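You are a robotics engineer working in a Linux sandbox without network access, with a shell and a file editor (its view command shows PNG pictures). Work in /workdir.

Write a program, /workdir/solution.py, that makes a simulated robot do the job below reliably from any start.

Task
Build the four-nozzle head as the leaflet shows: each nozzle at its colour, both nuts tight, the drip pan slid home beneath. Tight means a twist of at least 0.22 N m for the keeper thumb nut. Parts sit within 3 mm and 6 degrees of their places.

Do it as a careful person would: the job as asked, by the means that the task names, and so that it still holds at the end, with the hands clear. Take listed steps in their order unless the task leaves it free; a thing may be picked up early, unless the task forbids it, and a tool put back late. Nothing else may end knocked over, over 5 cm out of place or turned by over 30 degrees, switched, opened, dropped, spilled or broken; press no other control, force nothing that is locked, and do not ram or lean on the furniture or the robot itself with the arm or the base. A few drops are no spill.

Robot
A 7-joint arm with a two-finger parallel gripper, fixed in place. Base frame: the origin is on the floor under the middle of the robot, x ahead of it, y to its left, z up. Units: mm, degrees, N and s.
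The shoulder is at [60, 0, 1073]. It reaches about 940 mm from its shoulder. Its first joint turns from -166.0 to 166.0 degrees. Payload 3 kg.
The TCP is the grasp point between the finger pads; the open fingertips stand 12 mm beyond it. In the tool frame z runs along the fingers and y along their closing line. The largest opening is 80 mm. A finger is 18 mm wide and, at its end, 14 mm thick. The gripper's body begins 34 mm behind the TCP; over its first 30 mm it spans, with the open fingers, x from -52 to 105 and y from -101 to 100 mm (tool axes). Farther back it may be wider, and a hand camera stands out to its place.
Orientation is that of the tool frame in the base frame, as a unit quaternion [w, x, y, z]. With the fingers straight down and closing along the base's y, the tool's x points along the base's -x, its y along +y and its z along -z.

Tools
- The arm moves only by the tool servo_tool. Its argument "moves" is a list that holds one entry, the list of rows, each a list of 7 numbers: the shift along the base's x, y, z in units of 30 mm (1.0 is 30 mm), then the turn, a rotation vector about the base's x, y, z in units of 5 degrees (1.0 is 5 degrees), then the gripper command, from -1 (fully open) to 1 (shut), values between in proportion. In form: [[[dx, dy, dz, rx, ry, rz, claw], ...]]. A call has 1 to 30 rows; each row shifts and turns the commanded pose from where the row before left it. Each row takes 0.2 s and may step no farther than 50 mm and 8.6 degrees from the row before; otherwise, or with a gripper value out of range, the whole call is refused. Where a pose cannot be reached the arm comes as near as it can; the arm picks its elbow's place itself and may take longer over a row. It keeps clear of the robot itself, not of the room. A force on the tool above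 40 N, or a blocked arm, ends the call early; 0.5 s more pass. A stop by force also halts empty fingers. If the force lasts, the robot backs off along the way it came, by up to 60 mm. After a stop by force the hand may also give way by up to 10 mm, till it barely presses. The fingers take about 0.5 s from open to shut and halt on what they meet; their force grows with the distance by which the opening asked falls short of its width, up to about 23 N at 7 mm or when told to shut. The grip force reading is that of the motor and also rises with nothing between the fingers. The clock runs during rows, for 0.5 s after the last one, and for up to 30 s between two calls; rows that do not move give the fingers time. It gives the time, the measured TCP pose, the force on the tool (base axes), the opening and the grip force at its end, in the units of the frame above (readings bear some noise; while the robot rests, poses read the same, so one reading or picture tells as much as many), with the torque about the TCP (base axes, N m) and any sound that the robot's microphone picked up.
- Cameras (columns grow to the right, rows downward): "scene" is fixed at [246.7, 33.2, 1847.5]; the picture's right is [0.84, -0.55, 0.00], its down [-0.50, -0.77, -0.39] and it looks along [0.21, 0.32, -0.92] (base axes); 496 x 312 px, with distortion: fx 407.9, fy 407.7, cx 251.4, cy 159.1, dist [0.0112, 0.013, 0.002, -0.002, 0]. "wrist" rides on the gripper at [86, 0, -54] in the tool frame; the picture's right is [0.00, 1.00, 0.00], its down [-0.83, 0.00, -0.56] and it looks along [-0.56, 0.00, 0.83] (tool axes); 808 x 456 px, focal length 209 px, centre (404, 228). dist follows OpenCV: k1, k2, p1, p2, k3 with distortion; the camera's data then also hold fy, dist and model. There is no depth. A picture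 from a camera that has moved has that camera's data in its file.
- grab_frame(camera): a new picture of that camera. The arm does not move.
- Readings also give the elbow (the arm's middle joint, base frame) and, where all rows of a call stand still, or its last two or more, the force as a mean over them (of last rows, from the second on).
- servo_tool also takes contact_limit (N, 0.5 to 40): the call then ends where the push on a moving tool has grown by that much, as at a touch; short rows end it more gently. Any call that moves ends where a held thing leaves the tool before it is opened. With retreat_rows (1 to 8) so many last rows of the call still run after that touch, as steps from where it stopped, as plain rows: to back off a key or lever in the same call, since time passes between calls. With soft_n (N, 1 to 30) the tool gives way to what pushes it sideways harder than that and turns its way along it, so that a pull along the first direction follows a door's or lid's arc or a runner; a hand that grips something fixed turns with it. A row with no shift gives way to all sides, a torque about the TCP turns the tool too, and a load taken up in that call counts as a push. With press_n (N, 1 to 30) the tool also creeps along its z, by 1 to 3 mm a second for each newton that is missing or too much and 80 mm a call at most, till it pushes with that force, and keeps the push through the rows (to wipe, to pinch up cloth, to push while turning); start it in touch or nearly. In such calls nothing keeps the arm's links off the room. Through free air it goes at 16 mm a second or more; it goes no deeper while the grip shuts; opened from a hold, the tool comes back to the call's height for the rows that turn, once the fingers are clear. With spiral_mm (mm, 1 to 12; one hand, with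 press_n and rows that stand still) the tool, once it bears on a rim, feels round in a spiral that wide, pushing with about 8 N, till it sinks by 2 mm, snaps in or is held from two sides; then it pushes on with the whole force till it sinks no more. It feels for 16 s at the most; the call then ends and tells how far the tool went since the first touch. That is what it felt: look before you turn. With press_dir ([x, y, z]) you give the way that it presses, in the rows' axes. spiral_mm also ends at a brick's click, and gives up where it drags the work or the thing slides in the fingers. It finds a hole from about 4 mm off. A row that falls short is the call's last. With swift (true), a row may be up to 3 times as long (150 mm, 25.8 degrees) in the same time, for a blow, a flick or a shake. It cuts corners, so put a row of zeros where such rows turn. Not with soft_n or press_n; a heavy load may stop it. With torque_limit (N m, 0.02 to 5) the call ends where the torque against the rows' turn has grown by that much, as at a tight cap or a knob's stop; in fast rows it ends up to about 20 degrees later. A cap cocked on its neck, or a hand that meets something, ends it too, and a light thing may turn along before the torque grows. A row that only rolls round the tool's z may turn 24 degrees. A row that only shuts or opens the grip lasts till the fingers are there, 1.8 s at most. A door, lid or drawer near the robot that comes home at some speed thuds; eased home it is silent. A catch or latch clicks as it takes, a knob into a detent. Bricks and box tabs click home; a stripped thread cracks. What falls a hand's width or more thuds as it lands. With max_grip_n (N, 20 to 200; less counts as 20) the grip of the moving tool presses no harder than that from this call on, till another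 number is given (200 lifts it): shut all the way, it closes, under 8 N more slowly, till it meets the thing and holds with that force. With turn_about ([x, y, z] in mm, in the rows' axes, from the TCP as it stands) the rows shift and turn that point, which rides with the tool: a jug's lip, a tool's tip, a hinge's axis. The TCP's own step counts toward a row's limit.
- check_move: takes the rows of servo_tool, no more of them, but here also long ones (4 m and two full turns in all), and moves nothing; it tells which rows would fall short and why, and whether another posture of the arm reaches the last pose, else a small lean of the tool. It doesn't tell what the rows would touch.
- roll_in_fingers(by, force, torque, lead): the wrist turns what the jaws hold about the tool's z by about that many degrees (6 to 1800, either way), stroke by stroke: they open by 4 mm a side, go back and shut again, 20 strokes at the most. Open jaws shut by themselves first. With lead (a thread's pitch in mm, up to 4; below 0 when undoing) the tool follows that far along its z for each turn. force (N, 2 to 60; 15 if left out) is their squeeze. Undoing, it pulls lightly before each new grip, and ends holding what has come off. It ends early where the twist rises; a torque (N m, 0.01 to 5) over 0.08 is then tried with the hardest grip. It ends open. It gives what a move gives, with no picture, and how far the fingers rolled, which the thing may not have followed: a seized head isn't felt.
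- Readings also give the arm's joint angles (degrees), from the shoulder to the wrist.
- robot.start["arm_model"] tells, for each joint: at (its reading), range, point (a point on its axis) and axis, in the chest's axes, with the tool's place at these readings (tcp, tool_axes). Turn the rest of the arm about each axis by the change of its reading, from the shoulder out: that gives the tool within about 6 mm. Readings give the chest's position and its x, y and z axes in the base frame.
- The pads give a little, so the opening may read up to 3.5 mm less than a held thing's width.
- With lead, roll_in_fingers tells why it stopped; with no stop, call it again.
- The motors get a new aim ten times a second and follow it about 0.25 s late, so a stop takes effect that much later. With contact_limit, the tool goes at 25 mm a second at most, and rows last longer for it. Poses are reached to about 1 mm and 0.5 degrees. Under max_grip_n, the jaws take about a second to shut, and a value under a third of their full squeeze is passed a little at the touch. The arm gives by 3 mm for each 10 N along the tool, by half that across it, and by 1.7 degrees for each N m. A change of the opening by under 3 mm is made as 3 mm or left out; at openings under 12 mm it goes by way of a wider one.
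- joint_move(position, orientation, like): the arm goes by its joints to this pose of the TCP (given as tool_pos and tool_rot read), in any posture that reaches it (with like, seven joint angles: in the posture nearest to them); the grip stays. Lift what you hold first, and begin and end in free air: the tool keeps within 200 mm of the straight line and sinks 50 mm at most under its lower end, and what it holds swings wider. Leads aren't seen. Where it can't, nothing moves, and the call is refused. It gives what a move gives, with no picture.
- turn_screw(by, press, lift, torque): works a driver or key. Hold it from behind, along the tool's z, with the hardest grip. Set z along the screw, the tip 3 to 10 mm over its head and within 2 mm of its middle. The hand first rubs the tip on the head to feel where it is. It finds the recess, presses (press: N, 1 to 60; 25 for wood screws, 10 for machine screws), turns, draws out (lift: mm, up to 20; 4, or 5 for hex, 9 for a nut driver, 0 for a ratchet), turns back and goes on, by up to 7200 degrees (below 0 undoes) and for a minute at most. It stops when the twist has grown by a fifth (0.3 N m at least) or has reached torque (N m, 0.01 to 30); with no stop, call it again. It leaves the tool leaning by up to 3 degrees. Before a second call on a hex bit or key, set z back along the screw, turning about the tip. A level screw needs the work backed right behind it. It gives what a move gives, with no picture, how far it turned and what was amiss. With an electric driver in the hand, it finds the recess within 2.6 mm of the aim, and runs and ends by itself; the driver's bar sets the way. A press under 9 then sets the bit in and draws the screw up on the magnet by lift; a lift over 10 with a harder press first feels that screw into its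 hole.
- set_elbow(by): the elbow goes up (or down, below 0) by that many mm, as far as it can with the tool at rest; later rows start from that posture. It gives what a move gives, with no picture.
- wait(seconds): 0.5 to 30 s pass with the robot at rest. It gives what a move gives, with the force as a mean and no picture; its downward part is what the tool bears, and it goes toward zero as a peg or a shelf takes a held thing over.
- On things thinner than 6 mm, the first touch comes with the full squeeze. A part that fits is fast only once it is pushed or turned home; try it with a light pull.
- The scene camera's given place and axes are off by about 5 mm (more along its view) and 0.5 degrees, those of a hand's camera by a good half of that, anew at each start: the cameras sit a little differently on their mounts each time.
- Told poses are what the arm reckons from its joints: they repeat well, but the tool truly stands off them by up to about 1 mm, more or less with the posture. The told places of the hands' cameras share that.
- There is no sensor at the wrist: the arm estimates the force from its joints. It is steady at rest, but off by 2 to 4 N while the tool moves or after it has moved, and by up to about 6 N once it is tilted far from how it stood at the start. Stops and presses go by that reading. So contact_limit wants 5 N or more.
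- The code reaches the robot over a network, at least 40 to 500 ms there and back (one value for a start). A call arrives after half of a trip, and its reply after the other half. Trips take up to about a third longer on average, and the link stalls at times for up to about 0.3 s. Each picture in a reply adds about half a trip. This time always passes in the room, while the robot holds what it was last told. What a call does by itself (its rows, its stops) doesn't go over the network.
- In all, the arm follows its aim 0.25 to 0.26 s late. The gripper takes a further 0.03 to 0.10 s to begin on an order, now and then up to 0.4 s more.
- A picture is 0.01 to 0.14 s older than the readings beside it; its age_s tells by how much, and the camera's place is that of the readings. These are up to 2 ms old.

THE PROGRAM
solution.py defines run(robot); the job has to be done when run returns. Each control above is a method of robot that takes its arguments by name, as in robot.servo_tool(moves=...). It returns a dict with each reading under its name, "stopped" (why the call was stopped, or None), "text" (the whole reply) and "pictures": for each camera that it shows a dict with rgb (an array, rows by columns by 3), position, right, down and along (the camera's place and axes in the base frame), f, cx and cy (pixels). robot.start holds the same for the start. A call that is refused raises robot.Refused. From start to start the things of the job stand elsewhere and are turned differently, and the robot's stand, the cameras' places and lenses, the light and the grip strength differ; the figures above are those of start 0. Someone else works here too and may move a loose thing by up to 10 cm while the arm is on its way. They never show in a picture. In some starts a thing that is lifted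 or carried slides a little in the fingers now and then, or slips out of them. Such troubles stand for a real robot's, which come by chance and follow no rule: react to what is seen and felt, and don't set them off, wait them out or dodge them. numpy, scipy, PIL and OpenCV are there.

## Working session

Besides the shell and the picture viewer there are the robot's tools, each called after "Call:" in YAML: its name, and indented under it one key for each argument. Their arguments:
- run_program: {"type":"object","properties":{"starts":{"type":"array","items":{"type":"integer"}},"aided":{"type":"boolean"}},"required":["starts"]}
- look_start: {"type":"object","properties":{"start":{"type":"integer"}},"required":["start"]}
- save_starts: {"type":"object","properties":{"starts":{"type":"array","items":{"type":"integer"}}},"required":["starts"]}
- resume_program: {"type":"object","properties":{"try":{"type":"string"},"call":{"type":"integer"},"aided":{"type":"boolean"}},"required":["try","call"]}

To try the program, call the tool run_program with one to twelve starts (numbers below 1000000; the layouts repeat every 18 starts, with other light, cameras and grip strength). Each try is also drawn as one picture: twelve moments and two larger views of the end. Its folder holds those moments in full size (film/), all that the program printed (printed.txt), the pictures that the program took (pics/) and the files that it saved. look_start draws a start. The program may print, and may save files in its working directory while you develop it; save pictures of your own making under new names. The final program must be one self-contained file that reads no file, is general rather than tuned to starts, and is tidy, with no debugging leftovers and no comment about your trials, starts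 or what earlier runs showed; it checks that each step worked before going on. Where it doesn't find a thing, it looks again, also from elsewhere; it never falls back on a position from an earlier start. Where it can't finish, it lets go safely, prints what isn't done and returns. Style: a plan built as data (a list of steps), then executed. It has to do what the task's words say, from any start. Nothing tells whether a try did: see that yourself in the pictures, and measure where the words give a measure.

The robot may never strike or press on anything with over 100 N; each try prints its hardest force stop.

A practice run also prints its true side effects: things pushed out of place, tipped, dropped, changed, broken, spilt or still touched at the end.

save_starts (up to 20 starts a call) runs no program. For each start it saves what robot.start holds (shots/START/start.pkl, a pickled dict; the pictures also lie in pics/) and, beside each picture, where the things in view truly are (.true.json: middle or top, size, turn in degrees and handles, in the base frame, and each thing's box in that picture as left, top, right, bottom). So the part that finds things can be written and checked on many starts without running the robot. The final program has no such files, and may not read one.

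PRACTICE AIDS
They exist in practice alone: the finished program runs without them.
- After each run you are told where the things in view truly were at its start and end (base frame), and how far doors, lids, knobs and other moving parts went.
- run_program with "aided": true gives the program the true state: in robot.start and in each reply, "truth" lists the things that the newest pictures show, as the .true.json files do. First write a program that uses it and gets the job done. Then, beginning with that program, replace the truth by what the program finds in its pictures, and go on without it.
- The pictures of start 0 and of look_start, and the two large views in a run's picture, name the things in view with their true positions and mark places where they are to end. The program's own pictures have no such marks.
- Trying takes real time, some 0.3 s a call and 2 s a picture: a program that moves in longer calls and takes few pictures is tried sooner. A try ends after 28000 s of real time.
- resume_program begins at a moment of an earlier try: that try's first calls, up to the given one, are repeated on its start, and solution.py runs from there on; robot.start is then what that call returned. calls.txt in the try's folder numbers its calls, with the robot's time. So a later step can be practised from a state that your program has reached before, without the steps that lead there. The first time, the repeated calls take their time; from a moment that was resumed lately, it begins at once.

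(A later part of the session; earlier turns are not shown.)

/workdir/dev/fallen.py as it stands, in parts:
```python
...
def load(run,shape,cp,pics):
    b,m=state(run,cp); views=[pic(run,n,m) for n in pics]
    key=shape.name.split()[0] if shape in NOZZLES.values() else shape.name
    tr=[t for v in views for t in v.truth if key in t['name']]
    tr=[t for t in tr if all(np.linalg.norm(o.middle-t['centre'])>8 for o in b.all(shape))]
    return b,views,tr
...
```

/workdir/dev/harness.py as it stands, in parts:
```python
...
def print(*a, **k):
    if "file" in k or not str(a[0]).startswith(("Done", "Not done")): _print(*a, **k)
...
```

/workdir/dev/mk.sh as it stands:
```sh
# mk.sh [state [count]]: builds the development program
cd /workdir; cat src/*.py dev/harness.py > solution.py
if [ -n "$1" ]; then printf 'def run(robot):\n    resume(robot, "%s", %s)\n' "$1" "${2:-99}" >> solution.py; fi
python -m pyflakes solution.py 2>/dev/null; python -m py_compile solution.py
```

```bash
cd /workdir && cat src/g_build.py; cat dev/harness.py
```

```text
# ---------------------------------------------------------------- building the head

# seat: the part's pose on the frame. entry: how far above its seat it begins to fit.
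Step = namedtuple("Step", "title action shape seat entry")
ATTEMPTS = 8
THREAD_PITCH, TIGHT = 1.25, 0.35
PAN_ENTRY, HANDLE_END, NOZZLE_SEAT = -56.0, -64.0, 120.0


class Builder(Hands):
    """Carries out the steps and checks each of them."""

    def line_up(self, seat, heading, rise):
        """Holds the part so far over its seat, measuring both from there. Returns the stance at the seat."""
        frame = self.frame.T
        for _ in range(4):
            s = release_for(self.in_hand, frame @ seat, heading)
            self.travel(moved(s, rise * UP))
            view = self.arm.look()
            slide = self.check_hold(view)
            if slide is None:
                raise Trouble(f"the {self.part.shape.name} can't be made out in the fingers")
            near = fit(FRAME, frame, [view], (2, 2, 1, 0, 0, 0.3), self.bench.blocks(self.frame), (3, 2, 1.5))
            note("near", (inverse(self.frame.T) @ near.T)[:3, 3], near.support, near.count)
            if near.support > SURE:
                frame = near.T
            s = release_for(self.in_hand, frame @ seat, heading)
            if any(self.bench.clearance(moved(s, h * UP), self.arm.opening + 6, [self.part]) < -1
                   for h in (2, 20, rise)):
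                break
            if slide < 3:
                return s
        raise Trouble(f"the {self.part.shape.name} has slid too far in the fingers")

    def take_for(self, step, seat):
        """Fetches the step's part, unless it is still in hand. Returns its seat and the hand's heading there."""
        goal = self.frame.T @ seat
        if isinstance(step.shape, Turned):
            places = [(goal, self.facing + turned) for turned in sorted(wrapped(HEADINGS), key=abs)]
        else:
            places = [(goal @ flat(0, 0, turned, 0), None) for turned in ((0,) if step.shape is PAN else (0, 180))]
        goal, heading = self.fetch(step.shape, places, step.entry + 12)
        return inverse(self.frame.T) @ goal, heading

    def lower_in(self, step, seat, heading, slack):
        """Lowers the held part onto its seat. Where it catches, it is felt in or lined up again."""
        arm = self.arm
        for _ in range(3):
            s = self.line_up(seat, heading, step.entry + 12)
            arm.settle(moved(s, (step.entry + 3) * UP))
            short = arm.advance(s, -UP)
            note("short", short, arm.T[:3, 3] - s[:3])
            for width in (3, 4):
                if short > slack:
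                    arm.feel_in(width)
                    short = arm.T[2, 3] - s[2]
                    note("spiral", short, arm.T[:3, 3] - s[:3])
            if short <= slack:
                return
            arm.move(np.r_[arm.stance[:2], s[2] + step.entry + 12, s[3:]], step=12)
        raise Trouble(f"the {step.shape.name} does not go into its place")

    def over_seat(self, step, views, heights=(0,)):
        """The pose in which the pictures show the step's part on its seat or straight over it, or None."""
        seat = self.frame.T @ step.seat
        others = self.bench.blocks(*(t for t in self.bench.all(step.shape) if apart(t.T[:3, 3], seat[:3, 3]) < 30))
        spin = 30 if step.shape is NUT else 0 if isinstance(step.shape, Turned) else 1
        fits = [fit(step.shape, shifted(seat @ turned, z * UP), views, (2, 2, 3, 0, 0, spin), others)
                for z in heights for turned in step.shape.spins]
        best = max(fits, key=lambda found: found.support * (found.count > 15))
        note("seated", step.shape.name, (inverse(seat) @ best.T)[:3, 3], best.support, best.count)
        seen = best.support > SURE and best.count > 15
        return best.T if seen and apart(best.T[:3, 3], seat[:3, 3]) < 2.5 else None

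    def seated(self, step, T):
        return T is not None and np.linalg.norm((T - self.frame.T @ step.seat)[:3, 3]) < 2.5

    def accept(self, step, part, views):
        """Books a part as built in, if the pictures, or else a second look, show it in its place."""
        self.bench.lose(part)
        if not (self.seated(step, self.over_seat(step, views))
                or self.seated(step, self.over_seat(step, self.look_at(step)))):
            raise Trouble(f"the {step.shape.name} is not seen in its place")
        self.bench.lost.remove(part)
        self.bench.things.append(Thing(step.shape, self.frame.T @ step.seat, loose=False))

    def look_at(self, step):
        x, _, z = step.seat[:3, 3] + step.shape.high * UP
        at, tilt = ((x, -90, 90), 0) if step.shape is PAN else ((x, -10, z + 45), 0)
        return self.views_from(self.facing_frame([(at, turned, tilt) for turned in (-25, 25)]))

    def insert(self, step):
        self.lower_in(step, *self.take_for(step, step.seat), slack=6.5)
        self.accept(step, self.release(), [self.arm.look()])

    def slide_in(self, step):
        """Sets the pan between its rails, slides it in by its handle and pushes it the last of the way."""
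        arm, bench, inward = self.arm, self.bench, self.frame.T[:3, 1]
        self.restock()
        for part in [thing for thing in bench.things if thing.shape in GRIPS and thing.shape is not PAN]:
            if bench.gap(APRON, self.frame.T, bench.others(part)) < 3 and not self.shift(part):
                raise Trouble(f"the {part.shape.name} lies in the pan's way")
        self.lower_in(step, *self.take_for(step, pose((0, PAN_ENTRY, PLATE_TOP))), slack=2.5)
        arm.ease()
        pan, start = self.part, moved(arm.stance, 0.3 * UP)
        travel = max(d for d in range(0, 46, 2) if d == 0 or
                     bench.clearance(moved(start, d * inward + 4 * UP), 24, [pan]) > 4)
        if arm.follow(between(start, moved(start, travel * inward), 5, 5), contact_limit=15):
            arm.move(start, step=8)
            self.let_go()
            bench.lose(pan)
            raise Trouble("the drip pan catches on its way in")
        pan.T = arm.T @ self.in_hand
        arm.grip(24)
        self.part = None
        end = apply(pan.T, (0, HANDLE_END, 0))
        pushing = stance(end * (1, 1, 0) + (TABLE + PLATE_TOP + 18) * UP - 10.6 * inward, self.facing, 8)
        arm.move(moved(arm.stance, -10 * inward), moved(pushing, -8 * inward), step=10)
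        arm.grip(0)
        left = (apply(self.frame.T @ step.seat, (0, HANDLE_END, 0)) - end) @ inward
        short = arm.advance(moved(pushing, left * inward), inward)
        note("pan", travel, left, short)
        pan.T = shifted(pan.T, (left - short) * inward)
        arm.move(moved(arm.stance, -18 * inward), moved(arm.stance, 45 * UP - 22 * inward), step=12)
        arm.grip(60)
        self.accept(step, pan, [arm.look()])

    def make_room(self, step):
        """Moves aside the parts that the fingers could not take any more with the nozzles in the frame."""
        self.restock()
        later = copy.copy(self.bench)
        standing = [Thing(nozzle, self.frame.T @ pose((x, 0, NOZZLE_SEAT)))
                    for nozzle, x in zip(NOZZLES.values(), HOLES)]
        for part in [thing for shape in (SPACER, KEEPER, NUT) for thing in self.bench.loose(shape)]:
            later.things = self.bench.things + standing
            if not Planner(later).removal(part):
                self.shift(part)

    def start_nut(self, step):
        """Takes hold of the nut that is on the stud already, or else fetches one and sets it there."""
        stud = (self.frame.T @ step.seat)[:3, 3]
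        for nut in self.bench.loose(NUT):
            if apart(nut.middle, stud) < 5:
                point, opening = apply(nut.T, GRIPS[NUT].point), GRIPS[NUT].width + SLACK
                return self.pick(nut, max((stance(point, heading) for heading in HEADINGS),
                                          key=lambda s: self.planner.worth(s, opening, HOVER, point)))
        self.lower_in(step._replace(entry=2), *self.take_for(step, shifted(step.seat, 8 * UP)), slack=3.5)
        if np.linalg.norm(apply(self.in_hand, GRIPS[NUT].point)) > 4 or abs(self.arm.stance[4]) > 3.5:
            raise Trouble("the thumb nut has slid too far in the fingers")

    def catch_thread(self):
        """Turns the held nut back and forth on the stud's tip till a light pull shows it to be fast."""
        arm = self.arm
        for width in (0, 3, 4):
            if width:
                arm.feel_in(width)
            pressed = pose((arm.aim @ self.in_hand)[:3, 3] + (arm.T[2, 3] - 2.5 - arm.aim[2, 3]) * UP)
            backmost = arm.stance[3] + min(90, arm.reply["joint angles"][6] + 190)
            headings = np.r_[np.linspace(arm.stance[3], backmost, 4), backmost - np.array([30, 60, 90])]
            arm.move(*(release_for(self.in_hand, pressed, heading) for heading in headings))
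            if arm.resists_pull():
                return
        raise Trouble("the thumb nut does not catch the thread")

    def screw_on(self, step):
        """Rolls a nut down its stud till it is tight."""
        arm = self.arm
        self.start_nut(step)
        if (arm.T @ self.in_hand - self.frame.T @ step.seat)[2, 3] > 4:
            self.catch_thread()
        nut, self.part = self.part, None
        nut.T = self.frame.T @ step.seat
        self.bench.lose(nut)
        heading, wrist = arm.stance[3], arm.reply["joint angles"][6]
        for _ in range(5):
            if stopped := arm.call("roll_in_fingers", by=720, force=15, torque=TIGHT, lead=THREAD_PITCH):
                break
        arm.grip(max(arm.opening, GRIPS[NUT].width + 12))
        arm.rise(HOVER)
        arm.turn_back(heading, wrist)
        if "torque asked for" not in (stopped or ""):
            raise Trouble("the thumb nut is not tight yet")
        self.accept(step, nut, [arm.look()])

    def persist(self, action, *arguments):
        """Tries an action again and again, setting things right after each trouble."""
        for attempt in range(ATTEMPTS):
            try:
                if attempt:
                    self.let_go()
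                self.untwist()
                return action(*arguments)
            except Trouble as trouble:
                print(f"Trouble: {trouble}")
                note("TROUBLE", trouble)
                last = trouble
        raise last

    def carry_out(self, step):
        """Does a step. If its part was lost over its seat, that is the first place to look for it."""
        for part in list(self.bench.lost):
            if part.shape is step.shape and apart(part.T[:3, 3], (self.frame.T @ step.seat)[:3, 3]) < 25:
                T = self.over_seat(step, self.look_at(step), range(0, step.entry + 1, 4))
                if T is not None:
                    done = self.seated(step, T) and step.shape is not NUT
                    self.bench.lost.remove(part)
                    self.bench.things.append(Thing(step.shape, T, loose=not done))
                    if done:
                        return
        step.action(self, step)

    def stand_clear(self):
        azimuth = bearing(self.arm.T[:3, 3] - SHOULDER)
        self.travel(stance(around(400, azimuth, OVERVIEW - 40), azimuth), 80.0)


def make_plan(holes, colours):
    """The leaflet's steps, given the hole of each colour and the order in which to take the nozzles."""
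    return [
        Step("slide the drip pan home", Builder.slide_in, PAN, pose((0, 3, PLATE_TOP)), 16),
        *(Step(f"seat guide bush {i}", Builder.insert, BUSH, pose((x, 0, 96)), 14)
          for i, x in enumerate(HOLES, 1)),
        Step("make room around the frame", Builder.make_room, None, None, None),
        *(Step(f"put the {colour} nozzle in at its mark", Builder.insert, NOZZLES[colour],
               pose((holes[colour], 0, NOZZLE_SEAT)), 72) for colour in colours),
        *(Step(f"put spacer {i} on its stud", Builder.insert, SPACER, pose((x, 0, BRIDGE_TOP)), 35)
          for i, x in enumerate(STUDS, 1)),
        Step("lay the keeper bar over the nozzles", Builder.insert, KEEPER, pose((0, 0, 125)), 51),
        *(Step(f"screw thumb nut {i} tight", Builder.screw_on, NUT, pose((x, 0, 135)), 10)
          for i, x in enumerate(STUDS, 1)),
    ]


def run(robot):
    builder, steps = Builder(robot), None
    try:
        builder.persist(builder.survey)
        holes = builder.persist(builder.read_marks)
        reach = {thing.shape: apart(thing.middle, SHOULDER) for thing in builder.bench.things}
        steps = make_plan(holes, sorted(holes, key=lambda colour: reach.get(NOZZLES[colour], np.inf)))
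        while steps:
            note("STEP", steps[0].title); checkpoint(builder, holes, steps)
            builder.persist(builder.carry_out, steps[0])
            print(f"Done: {steps.pop(0).title}")
    except Trouble as trouble:
        print(f"Stopped: {trouble}")
        print("Not done:", "; ".join(step.title for step in steps) if steps else "the whole job")
    for action in (builder.let_go, builder.stand_clear):
        try:
            action()
        except Trouble as trouble:
            print(f"Trouble in clearing away: {trouble}")


# ================================================================ development harness
import pickle, time
np.set_printoptions(suppress=True, precision=2, linewidth=170)
LOG = open("log.txt", "w"); T0 = time.process_time()
def note(*items):
    if isinstance(items[0], str) and items[0] == "#": return
    def show(x):
        if isinstance(x, np.ndarray) and x.shape == (4, 4):
            return f"{x[:3,3].round(2)} yaw {bearing(x[:3,0]):.2f} lean {angle(x[:3,2],UP):.2f}"
        if isinstance(x, (float, np.floating)): return f"{x:.2f}"
        return str(x)
    print(*map(show, items), file=LOG, flush=True)
class Spy:
    def __init__(self, robot):
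        self.robot, self.start, self.Refused, self.n, self.pics, self.opening = robot, robot.start, robot.Refused, 0, 0, robot.start["opening"]
        self.truth = None
    def __getattr__(self, name):
        def call(**kw):
            self.n += 1
            try:
                r = getattr(self.robot, name)(**kw)
            except self.robot.Refused as e:
                note(f"  #{self.n} {name} REFUSED", e); raise
            self.truth = r.get("truth", self.truth)
            if name == "grab_frame":
                pic = r["pictures"][kw["camera"]]
                pickle.dump((kw["camera"], pic, self.opening, r.get("truth")), open(f"v{self.n:03d}.pkl", "wb"))
                note(f"  #{self.n} picture", kw["camera"])
            elif name != "check_move":
                self.opening = r["opening"]
                known = ('t','tool_pos','tool_rot','force','wrist_torque','opening','grip_force','joint angles','elbow','chest position','chest axes',"joints allow a turn about the tool's z of",'truth')
                extra = [l for l in r["text"].split("\n") if l.split(":")[0] not in known and not l.startswith("mean f")]
                opts = {k: v for k, v in kw.items() if k != "moves"}
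                note(f"  #{self.n}", name if name != "servo_tool" else f"{len(kw['moves'][0])}r", opts or "", "t", r["t"], r["tool_pos"], "F", r["force"], "o", r["opening"], r["grip_force"], "j", np.round(r["joint angles"]).astype(int)[[2,3,4,5,6]], *extra)
            return r
        return call
def checkpoint(H, holes, steps):
    n = H.arm.robot.n
    note("  checkpoint", n, "cpu", time.process_time() - T0)
    pack = lambda things: [(t.shape.name, t.T, t.loose) for t in things]
    pickle.dump((pack(H.bench.things), H.arm.mount, H.bench.grid, H.bench.inland, n, holes, [s.title for s in steps], pack(H.bench.lost)), open(f'state{n:03d}.pkl', 'wb'))
def load_state(H, path):
    th, mount, H.bench.grid, H.bench.inland, n, holes, titles, lost = pickle.load(open('/workdir/runs/' + path + '.pkl', 'rb'))
    names = {s.name: s for s in STOCK}
    H.bench.things = [Thing(names[k], T, l) for k, T, l in th]; H.arm.mount = mount; H.arm.claw = H.arm.opening
    H.bench.lost = [Thing(names[k], T, l) for k, T, l in lost]
    plan = {s.title: s for s in make_plan(holes, list(holes))}
    return holes, [plan[t] for t in titles]
_print = print
def print(*a, **k):
    if "file" in k or not str(a[0]).startswith(("Done", "Not done")): _print(*a, **k)
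_run = run
def run(robot):
    _run(Spy(robot))
def resume(robot, path, count=99):
    H = Builder(Spy(robot)); holes, steps = load_state(H, path)
    for step in steps[:count]:
        note("STEP", step.title); checkpoint(H, holes, steps[steps.index(step):] if False else [s for s in steps[[t.title for t in steps].index(step.title):]])
        H.persist(H.carry_out, step); print("Done:", step.title)
def resume_lost(robot, path, at):
    H = Builder(Spy(robot)); holes, steps = load_state(H, path); step = steps[0]
    part = H.bench.loose(step.shape)[0]; part.T = H.frame.T @ pose(at); H.bench.lose(part)
    note("STEP", step.title); checkpoint(H, holes, steps)
    global ATTEMPTS; ATTEMPTS = 4
    H.persist(H.carry_out, step); _print("Done:", step.title)
def resume_pan(robot, path, at):
    H = Builder(Spy(robot)); holes, steps = load_state(H, path); step = steps[0]
    part = H.bench.loose(PAN)[0]; part.T = flat(*at); H.bench.lose(part)
    note("STEP", step.title); checkpoint(H, holes, steps)
    global ATTEMPTS; ATTEMPTS = 4
    H.persist(H.carry_out, step); _print("Done:", step.title)
```

```bash
cd /workdir && cp -r src tmp/src_v3 && bash dev/mk.sh && sed -i 's/^ATTEMPTS = 8/ATTEMPTS = 3/' solution.py && grep -n "^ATTEMPTS" solution.py
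```

```text
1657:ATTEMPTS = 3
```

Call:
run_program:
  starts: [4008]

```text
start 4008: the program ran to its end; ended at 884 s after 336 calls; force stops 0; side effects: none; picture: runs/051_start4008/film.png
truly, at the start (base frame, mm): drip pan middle [554.0, 25.0, 751.0], turned 131.0 degrees; guide bush middle [682.0, 217.0, 752.0], turned 122.0 degrees; yellow trial nozzle middle [221.0, 609.0, 812.0], turned -58.0 degrees; guide bush middle [406.0, 193.0, 752.0], turned -107.0 degrees; red trial nozzle middle [168.0, 694.0, 812.0], turned -58.0 degrees; guide bush middle [604.0, 303.0, 752.0], turned -132.0 degrees; green trial nozzle middle [247.0, 567.0, 812.0], turned -58.0 degrees; guide bush middle [533.0, 233.0, 752.0], turned 80.0 degrees; blue trial nozzle middle [194.0, 652.0, 812.0], turned -58.0 degrees; keeper bar middle [105.0, 457.0, 745.0], turned 115.0 degrees; orange spacer middle [447.0, 512.0, 748.0], turned 43.0 degrees; orange spacer middle [261.0, 269.0, 748.0], turned -27.0 degrees; keeper thumb nut middle [569.0, 159.0, 752.0], turned -139.0 degrees; keeper thumb nut middle [722.0, 30.0, 752.0], turned 7.0 degrees
truly, at the end (base frame, mm): drip pan middle [384.0, 384.0, 761.0], turned -45.0 degrees; guide bush middle [459.0, 333.0, 848.0], turned 145.0 degrees; yellow trial nozzle middle [333.0, 459.0, 852.0], turned -80.0 degrees; guide bush middle [333.0, 459.0, 848.0], turned -92.0 degrees; red trial nozzle middle [374.0, 417.0, 852.0], turned -94.0 degrees; guide bush middle [417.0, 376.0, 848.0], turned -130.0 degrees; green trial nozzle middle [417.0, 376.0, 852.0], turned -85.0 degrees; guide bush middle [374.0, 417.0, 848.0], turned 37.0 degrees; blue trial nozzle middle [458.0, 333.0, 852.0], turned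 -94.0 degrees; keeper bar middle [395.0, 397.0, 870.0], turned 135.0 degrees; orange spacer middle [293.0, 499.0, 858.0], turned 81.0 degrees; keeper thumb nut middle [293.0, 499.0, 887.0], turned -138.0 degrees; keeper thumb nut middle [498.0, 294.0, 887.0], turned 22.0 degrees; leaflet middle [634.0, 517.0, 873.0], turned -46.0 degrees
Trouble: the part slipped out of the fingers
```

```bash
cd /workdir && ls runs/050_start4008/pics | head -40 | tr '\n' ' '; cat dev/picsof.py; python - <<'E'
import json,glob,numpy as np
for f in sorted(glob.glob('runs/050_start4008/pics/*_wrist.json'))[:30]:
    d=json.load(open(f)); print(f[-16:], {k:np.round(v,2).tolist() for k,v in d.items() if k in('position','along','right')})
E
cat > solution.py <<'E'
def run(robot):
    s = robot.start
    print(s["text"])
    for rows in ([[0,0,1,0,0,0,0]], [[0,0,3,0,0,0,0]], [[0,0,6,0,0,0,0]]):
        print(rows, robot.check_move(moves=[rows])["text"])
E
```

```text
000_scene.json 000_scene.png 000_wrist.json 000_wrist.png 001_scene.json 001_scene.png 004_wrist.json 004_wrist.png 007_wrist.json 007_wrist.png 010_wrist.json 010_wrist.png 013_wrist.json 013_wrist.png 016_wrist.json 016_wrist.png 018_wrist.json 018_wrist.png 021_wrist.json 021_wrist.png 023_wrist.json 023_wrist.png 026_wrist.json 026_wrist.png 028_wrist.json 028_wrist.png 032_wrist.json 032_wrist.png 038_wrist.json 038_wrist.png 049_wrist.json 049_wrist.png 053_wrist.json 053_wrist.png 059_wrist.json 059_wrist.png 064_wrist.json 064_wrist.png 095_wrist.json 095_wrist.png # picsof.py run call... : a montage of the pictures taken by these calls
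import sys,glob,cv2,numpy as np
run=sys.argv[1]; calls=[int(l.split()[0]) for l in open(f'/workdir/runs/{run}/calls.txt') if 'grab_frame' in l]
pics=[p for p in sorted(glob.glob(f'/workdir/runs/{run}/pics/*.png')) if '/000_' not in p]
assert len(calls)==len(pics),(len(calls),len(pics))
ims=[]
for c in map(int,sys.argv[2:]):
    im=cv2.resize(cv2.imread(pics[calls.index(c)]),(808,456)); cv2.putText(im,str(c),(8,24),0,0.8,(0,255,255),2); ims.append(im)
if len(ims)%2: ims.append(ims[0]*0)
cv2.imwrite('/workdir/tmp/m.png',np.vstack([np.hstack(ims[i:i+2]) for i in range(0,len(ims),2)]))
s/000_wrist.json {'position': [277.8, 94.6, 1200.2], 'right': [-0.0, 1.0, 0.0], 'along': [0.56, 0.0, -0.83]}
s/004_wrist.json {'position': [132.8, 365.4, 1165.5], 'right': [-0.98, 0.19, 0.0], 'along': [0.08, 0.43, -0.9]}
s/007_wrist.json {'position': [334.4, 253.3, 1164.9], 'right': [-0.68, 0.73, 0.0], 'along': [0.32, 0.3, -0.9]}
s/010_wrist.json {'position': [399.7, 392.1, 1164.7], 'right': [0.34, 0.94, 0.0], 'along': [0.31, -0.11, -0.94]}
s/013_wrist.json {'position': [382.2, 405.3, 1164.1], 'right': [-0.86, -0.51, 0.0], 'along': [-0.17, 0.29, -0.94]}
s/016_wrist.json {'position': [469.2, 290.6, 1007.3], 'right': [-0.9, -0.43, 0.0], 'along': [-0.18, 0.37, -0.91]}
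s/018_wrist.json {'position': [369.9, 375.5, 1074.8], 'right': [-0.71, 0.7, 0.0], 'along': [0.11, 0.12, -0.99]}
s/021_wrist.json {'position': [282.9, 474.9, 1007.6], 'right': [0.42, 0.91, 0.0], 'along': [0.37, -0.17, -0.91]}
s/023_wrist.json {'position': [341.1, 347.2, 974.2], 'right': [-0.71, 0.7, 0.0], 'along': [0.39, 0.4, -0.83]}
s/026_wrist.json {'position': [277.1, 277.9, 946.5], 'right': [-0.71, 0.71, 0.0], 'along': [0.47, 0.48, -0.74]}
s/028_wrist.json {'position': [506.3, -14.9, 851.0], 'right': [-0.65, 0.76, -0.0], 'along': [0.43, 0.37, -0.83]}
s/032_wrist.json {'position': [506.3, -14.2, 808.8], 'right': [-0.65, 0.76, -0.0], 'along': [0.43, 0.37, -0.83]}
s/038_wrist.json {'position': [580.2, 82.8, 851.0], 'right': [0.82, 0.57, -0.0], 'along': [0.32, -0.46, -0.83]}
s/049_wrist.json {'position': [683.4, -63.4, 840.4], 'right': [-0.82, -0.57, 0.0], 'along': [-0.39, 0.55, -0.74]}
s/053_wrist.json {'position': [683.3, -64.0, 799.1], 'right': [-0.82, -0.57, 0.0], 'along': [-0.39, 0.55, -0.74]}
s/059_wrist.json {'position': [261.0, 260.5, 837.1], 'right': [-0.71, 0.7, 0.0], 'along': [0.47, 0.48, -0.74]}
s/064_wrist.json {'position': [508.2, -127.3, 800.7], 'right': [-0.87, 0.5, 0.01], 'along': [0.47, 0.82, -0.33]}
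s/095_wrist.json {'position': [509.0, -128.5, 817.1], 'right': [-0.86, 0.5, 0.01], 'along': [0.42, 0.72, -0.55]}
s/098_wrist.json {'position': [508.2, -126.2, 775.5], 'right': [-0.86, 0.51, 0.0], 'along': [0.42, 0.72, -0.56]}
s/103_wrist.json {'position': [508.1, -126.6, 818.5], 'right': [-0.87, 0.5, 0.01], 'along': [0.41, 0.72, -0.56]}
s/113_wrist.json {'position': [508.2, -126.3, 817.6], 'right': [-0.87, 0.5, 0.01], 'along': [0.41, 0.72, -0.56]}
s/117_wrist.json {'position': [507.4, -126.2, 775.3], 'right': [-0.86, 0.51, 0.01], 'along': [0.42, 0.72, -0.56]}
s/121_wrist.json {'position': [508.1, -125.4, 818.3], 'right': [-0.87, 0.5, 0.01], 'along': [0.41, 0.72, -0.56]}
s/132_wrist.json {'position': [507.4, -126.6, 816.6], 'right': [-0.86, 0.5, 0.0], 'along': [0.42, 0.72, -0.56]}
s/135_wrist.json {'position': [506.0, -126.9, 775.1], 'right': [-0.86, 0.51, 0.0], 'along': [0.42, 0.72, -0.56]}
s/139_wrist.json {'position': [507.8, -125.4, 817.6], 'right': [-0.86, 0.5, 0.0], 'along': [0.42, 0.72, -0.56]}
s/149_wrist.json {'position': [508.2, -126.3, 816.4], 'right': [-0.86, 0.5, 0.01], 'along': [0.42, 0.72, -0.55]}
s/153_wrist.json {'position': [506.1, -126.4, 775.0], 'right': [-0.86, 0.51, 0.0], 'along': [0.42, 0.72, -0.56]}
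s/157_wrist.json {'position': [507.8, -125.6, 817.1], 'right': [-0.86, 0.5, 0.0], 'along': [0.42, 0.72, -0.56]}
s/167_wrist.json {'position': [507.9, -126.3, 816.4], 'right': [-0.86, 0.5, 0.0], 'along': [0.42, 0.72, -0.56]}
```

Call:
resume_program:
  try: "050_start4008"
  call: 59

```text
start 4008: the program ran to its end; ended at 120 s after 3 calls; force stops 0; side effects: none; picture: runs/052_start4008/film.png
truly, at the start (base frame, mm): drip pan middle [554.0, 25.0, 751.0], turned 131.0 degrees; guide bush middle [682.0, 217.0, 752.0], turned 122.0 degrees; yellow trial nozzle middle [221.0, 609.0, 812.0], turned -58.0 degrees; guide bush middle [406.0, 193.0, 752.0], turned -107.0 degrees; red trial nozzle middle [168.0, 694.0, 812.0], turned -58.0 degrees; guide bush middle [604.0, 303.0, 752.0], turned -132.0 degrees; green trial nozzle middle [247.0, 567.0, 812.0], turned -58.0 degrees; guide bush middle [533.0, 233.0, 752.0], turned 80.0 degrees; blue trial nozzle middle [194.0, 652.0, 812.0], turned -58.0 degrees; keeper bar middle [105.0, 457.0, 745.0], turned 115.0 degrees; orange spacer middle [447.0, 512.0, 748.0], turned 43.0 degrees; orange spacer middle [261.0, 269.0, 748.0], turned -27.0 degrees; keeper thumb nut middle [569.0, 159.0, 752.0], turned -139.0 degrees; keeper thumb nut middle [722.0, 30.0, 752.0], turned 7.0 degrees
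truly, at the end (base frame, mm): drip pan middle [572.0, -19.0, 751.0], turned -30.0 degrees; guide bush middle [682.0, 217.0, 752.0], turned 122.0 degrees; yellow trial nozzle middle [221.0, 609.0, 812.0], turned -58.0 degrees; guide bush middle [406.0, 193.0, 752.0], turned -107.0 degrees; red trial nozzle middle [168.0, 694.0, 812.0], turned -58.0 degrees; guide bush middle [604.0, 303.0, 752.0], turned -132.0 degrees; green trial nozzle middle [247.0, 567.0, 812.0], turned -58.0 degrees; guide bush middle [533.0, 233.0, 752.0], turned 80.0 degrees; blue trial nozzle middle [194.0, 652.0, 812.0], turned -58.0 degrees; keeper bar middle [105.0, 457.0, 745.0], turned 115.0 degrees; orange spacer middle [447.0, 512.0, 748.0], turned 43.0 degrees; orange spacer middle [261.0, 269.0, 748.0], turned -27.0 degrees; keeper thumb nut middle [569.0, 159.0, 752.0], turned -139.0 degrees; keeper thumb nut middle [722.0, 30.0, 752.0], turned 7.0 degrees
t: 118.4
tool_pos: [557.1, -39.7, 804.7]
tool_rot: [0.114, -0.494, 0.86, 0.054]
force: [-0.3, -1.0, 0.5]
wrist_torque: [-0.03, -0.05, -0.16]
opening: 41.6
grip_force: 0.1
joint angles: [-19.0, 39.4, 7.6, 104.1, -163.8, -32.5, 93.5]
elbow: [313.0, -76.0, 1265.3]
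out of reach, approached as far as the arm can: row 6 (row 6: joint 5, 6 at its end (1 is at the shoulder); short by 2.0 mm and 4.0 degrees)
joints allow a turn about the tool's z of: [30.0, -300.0]
chest position: [-0.0, 0.5, 1073.0]
chest axes: [[1.0, 0.0001, 0.0], [-0.0001, 1.0, -0.0002], [0.0, 0.0002, 1.0]]
[[0, 0, 1, 0, 0, 0, 0]] would fall short: row 1 (row 1: joint 5, 6 at its end (1 is at the shoulder); short by 21.0 mm and 0.0 degrees; another posture of the arm reaches the last pose)
[[0, 0, 3, 0, 0, 0, 0]] would fall short: row 1 (row 1: joint 5, 6 at its end (1 is at the shoulder); short by 80.0 mm and 1.0 degrees; another posture of the arm reaches the last pose)
[[0, 0, 6, 0, 0, 0, 0]] would fall short: row 1 (row 1: joint 5, 6 at its end (1 is at the shoulder); short by 170.0 mm and 1.0 degrees; another posture of the arm reaches the last pose)
```

```bash
cd /workdir && cat > solution.py <<'E'
def run(robot):
    s = robot.start
    print({k: s[k] for k in ("tool_pos", "tool_rot", "joint angles", "elbow", "opening")})
E
python dev/picsof.py 050_start4008 42 46 50 76; grep -n "def clearance" -A32 src/d_bench.py; python - <<'E'
import pickle,glob
f=sorted(glob.glob('/workdir/shots/*/start.pkl'))[0]
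s=pickle.load(open(f,'rb')); print(s['arm_model'])
E
```

```text
223:    def clearance(self, s, opening, but=(), least_room=0.0):
224-        """How far the hand at this stance is from everything; far below zero if out of reach."""
225-        T = tool(s)
226-        wrist, room = wrist_of(s)
227-        if room < least_room:
228-            return -FAR
229-        hand = hand_shape(round(opening))
230-        return min(self.gap(hand, T, but), self.gap(WRIST, wrist, but),
231-                   apply(T, hand.skin)[:, 2].min() - TABLE)
232-
233-
{'at': [78.99, -29.46, 0.89, 149.07, 0.62, 60.44, 79.57], 'range': [[-164.0, 164.0], [-99.0, 99.0], [-164.0, 164.0], [6.0, 174.0], [-164.0, 164.0], [-33.0, 179.0], [-209.0, 119.0]], 'point': [[60.0, 0.0, 0.0], [60.0, 0.0, 0.0], [30.3, -152.5, 275.1], [42.8, -81.8, 315.7], [110.2, 286.7, 197.7], [110.2, 286.7, 197.7], [126.1, 373.1, 90.6]], 'axis': [[0.0, 0.0, 1.0], [-0.9816, 0.1909, 0.0], [-0.0939, -0.4827, 0.8707], [-0.9841, 0.1776, -0.0077], [0.1581, 0.8549, -0.4941], [-0.9831, 0.1829, 0.0018], [-0.0019, -0.0006, -1.0]], 'slides': [False, False, False, False, False, False, False], 'tcp': [125.9, 373.1, -9.4], 'tool_axes': [[-1.0, 0.0018, 0.0019], [0.0018, 1.0, -0.0006], [-0.0019, -0.0006, -1.0]]}
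```

Call:
resume_program:
  try: "050_start4008"
  call: 49

```text
start 4008: the program ran to its end; ended at 106 s after 0 calls; force stops 0; side effects: nh pan is still touched; picture: runs/053_start4008/film.png
truly, at the start (base frame, mm): drip pan middle [554.0, 25.0, 751.0], turned 131.0 degrees; guide bush middle [682.0, 217.0, 752.0], turned 122.0 degrees; yellow trial nozzle middle [221.0, 609.0, 812.0], turned -58.0 degrees; guide bush middle [406.0, 193.0, 752.0], turned -107.0 degrees; red trial nozzle middle [168.0, 694.0, 812.0], turned -58.0 degrees; guide bush middle [604.0, 303.0, 752.0], turned -132.0 degrees; green trial nozzle middle [247.0, 567.0, 812.0], turned -58.0 degrees; guide bush middle [533.0, 233.0, 752.0], turned 80.0 degrees; blue trial nozzle middle [194.0, 652.0, 812.0], turned -58.0 degrees; keeper bar middle [105.0, 457.0, 745.0], turned 115.0 degrees; orange spacer middle [447.0, 512.0, 748.0], turned 43.0 degrees; orange spacer middle [261.0, 269.0, 748.0], turned -27.0 degrees; keeper thumb nut middle [569.0, 159.0, 752.0], turned -139.0 degrees; keeper thumb nut middle [722.0, 30.0, 752.0], turned 7.0 degrees
truly, at the end (base frame, mm): drip pan middle [572.0, -18.0, 813.0], turned -30.0 degrees; guide bush middle [682.0, 217.0, 752.0], turned 122.0 degrees; yellow trial nozzle middle [221.0, 609.0, 812.0], turned -58.0 degrees; guide bush middle [406.0, 193.0, 752.0], turned -107.0 degrees; red trial nozzle middle [168.0, 694.0, 812.0], turned -58.0 degrees; guide bush middle [604.0, 303.0, 752.0], turned -132.0 degrees; green trial nozzle middle [247.0, 567.0, 812.0], turned -58.0 degrees; guide bush middle [533.0, 233.0, 752.0], turned 80.0 degrees; blue trial nozzle middle [194.0, 652.0, 812.0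], turned -58.0 degrees; keeper bar middle [105.0, 457.0, 745.0], turned 115.0 degrees; orange spacer middle [447.0, 512.0, 748.0], turned 43.0 degrees; orange spacer middle [261.0, 269.0, 748.0], turned -27.0 degrees; keeper thumb nut middle [569.0, 159.0, 752.0], turned -139.0 degrees; keeper thumb nut middle [722.0, 30.0, 752.0], turned 7.0 degrees
{'tool_pos': [559.1, -39.9, 808.9], 'tool_rot': [0.271, -0.473, 0.824, 0.158], 'joint angles': [-47.8, 47.3, 27.4, 108.1, -146.6, -31.4, 62.5], 'elbow': [278.0, -183.0, 1234.3], 'opening': 11.5}
```

Call:
resume_program:
  try: "050_start4008"
  call: 58

```text
start 4008: the program ran to its end; ended at 116 s after 0 calls; force stops 0; side effects: none; picture: runs/054_start4008/film.png
truly, at the start (base frame, mm): drip pan middle [554.0, 25.0, 751.0], turned 131.0 degrees; guide bush middle [682.0, 217.0, 752.0], turned 122.0 degrees; yellow trial nozzle middle [221.0, 609.0, 812.0], turned -58.0 degrees; guide bush middle [406.0, 193.0, 752.0], turned -107.0 degrees; red trial nozzle middle [168.0, 694.0, 812.0], turned -58.0 degrees; guide bush middle [604.0, 303.0, 752.0], turned -132.0 degrees; green trial nozzle middle [247.0, 567.0, 812.0], turned -58.0 degrees; guide bush middle [533.0, 233.0, 752.0], turned 80.0 degrees; blue trial nozzle middle [194.0, 652.0, 812.0], turned -58.0 degrees; keeper bar middle [105.0, 457.0, 745.0], turned 115.0 degrees; orange spacer middle [447.0, 512.0, 748.0], turned 43.0 degrees; orange spacer middle [261.0, 269.0, 748.0], turned -27.0 degrees; keeper thumb nut middle [569.0, 159.0, 752.0], turned -139.0 degrees; keeper thumb nut middle [722.0, 30.0, 752.0], turned 7.0 degrees
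truly, at the end (base frame, mm): drip pan middle [572.0, -19.0, 751.0], turned -30.0 degrees; guide bush middle [682.0, 217.0, 752.0], turned 122.0 degrees; yellow trial nozzle middle [221.0, 609.0, 812.0], turned -58.0 degrees; guide bush middle [406.0, 193.0, 752.0], turned -107.0 degrees; red trial nozzle middle [168.0, 694.0, 812.0], turned -58.0 degrees; guide bush middle [604.0, 303.0, 752.0], turned -132.0 degrees; green trial nozzle middle [247.0, 567.0, 812.0], turned -58.0 degrees; guide bush middle [533.0, 233.0, 752.0], turned 80.0 degrees; blue trial nozzle middle [194.0, 652.0, 812.0], turned -58.0 degrees; keeper bar middle [105.0, 457.0, 745.0], turned 115.0 degrees; orange spacer middle [447.0, 512.0, 748.0], turned 43.0 degrees; orange spacer middle [261.0, 269.0, 748.0], turned -27.0 degrees; keeper thumb nut middle [569.0, 159.0, 752.0], turned -139.0 degrees; keeper thumb nut middle [722.0, 30.0, 752.0], turned 7.0 degrees
{'tool_pos': [559.2, -40.6, 806.2], 'tool_rot': [0.275, -0.473, 0.822, 0.157], 'joint angles': [-47.3, 47.4, 26.2, 108.5, -144.0, -31.5, 59.4], 'elbow': [278.0, -183.0, 1232.3], 'opening': 21.6}
```

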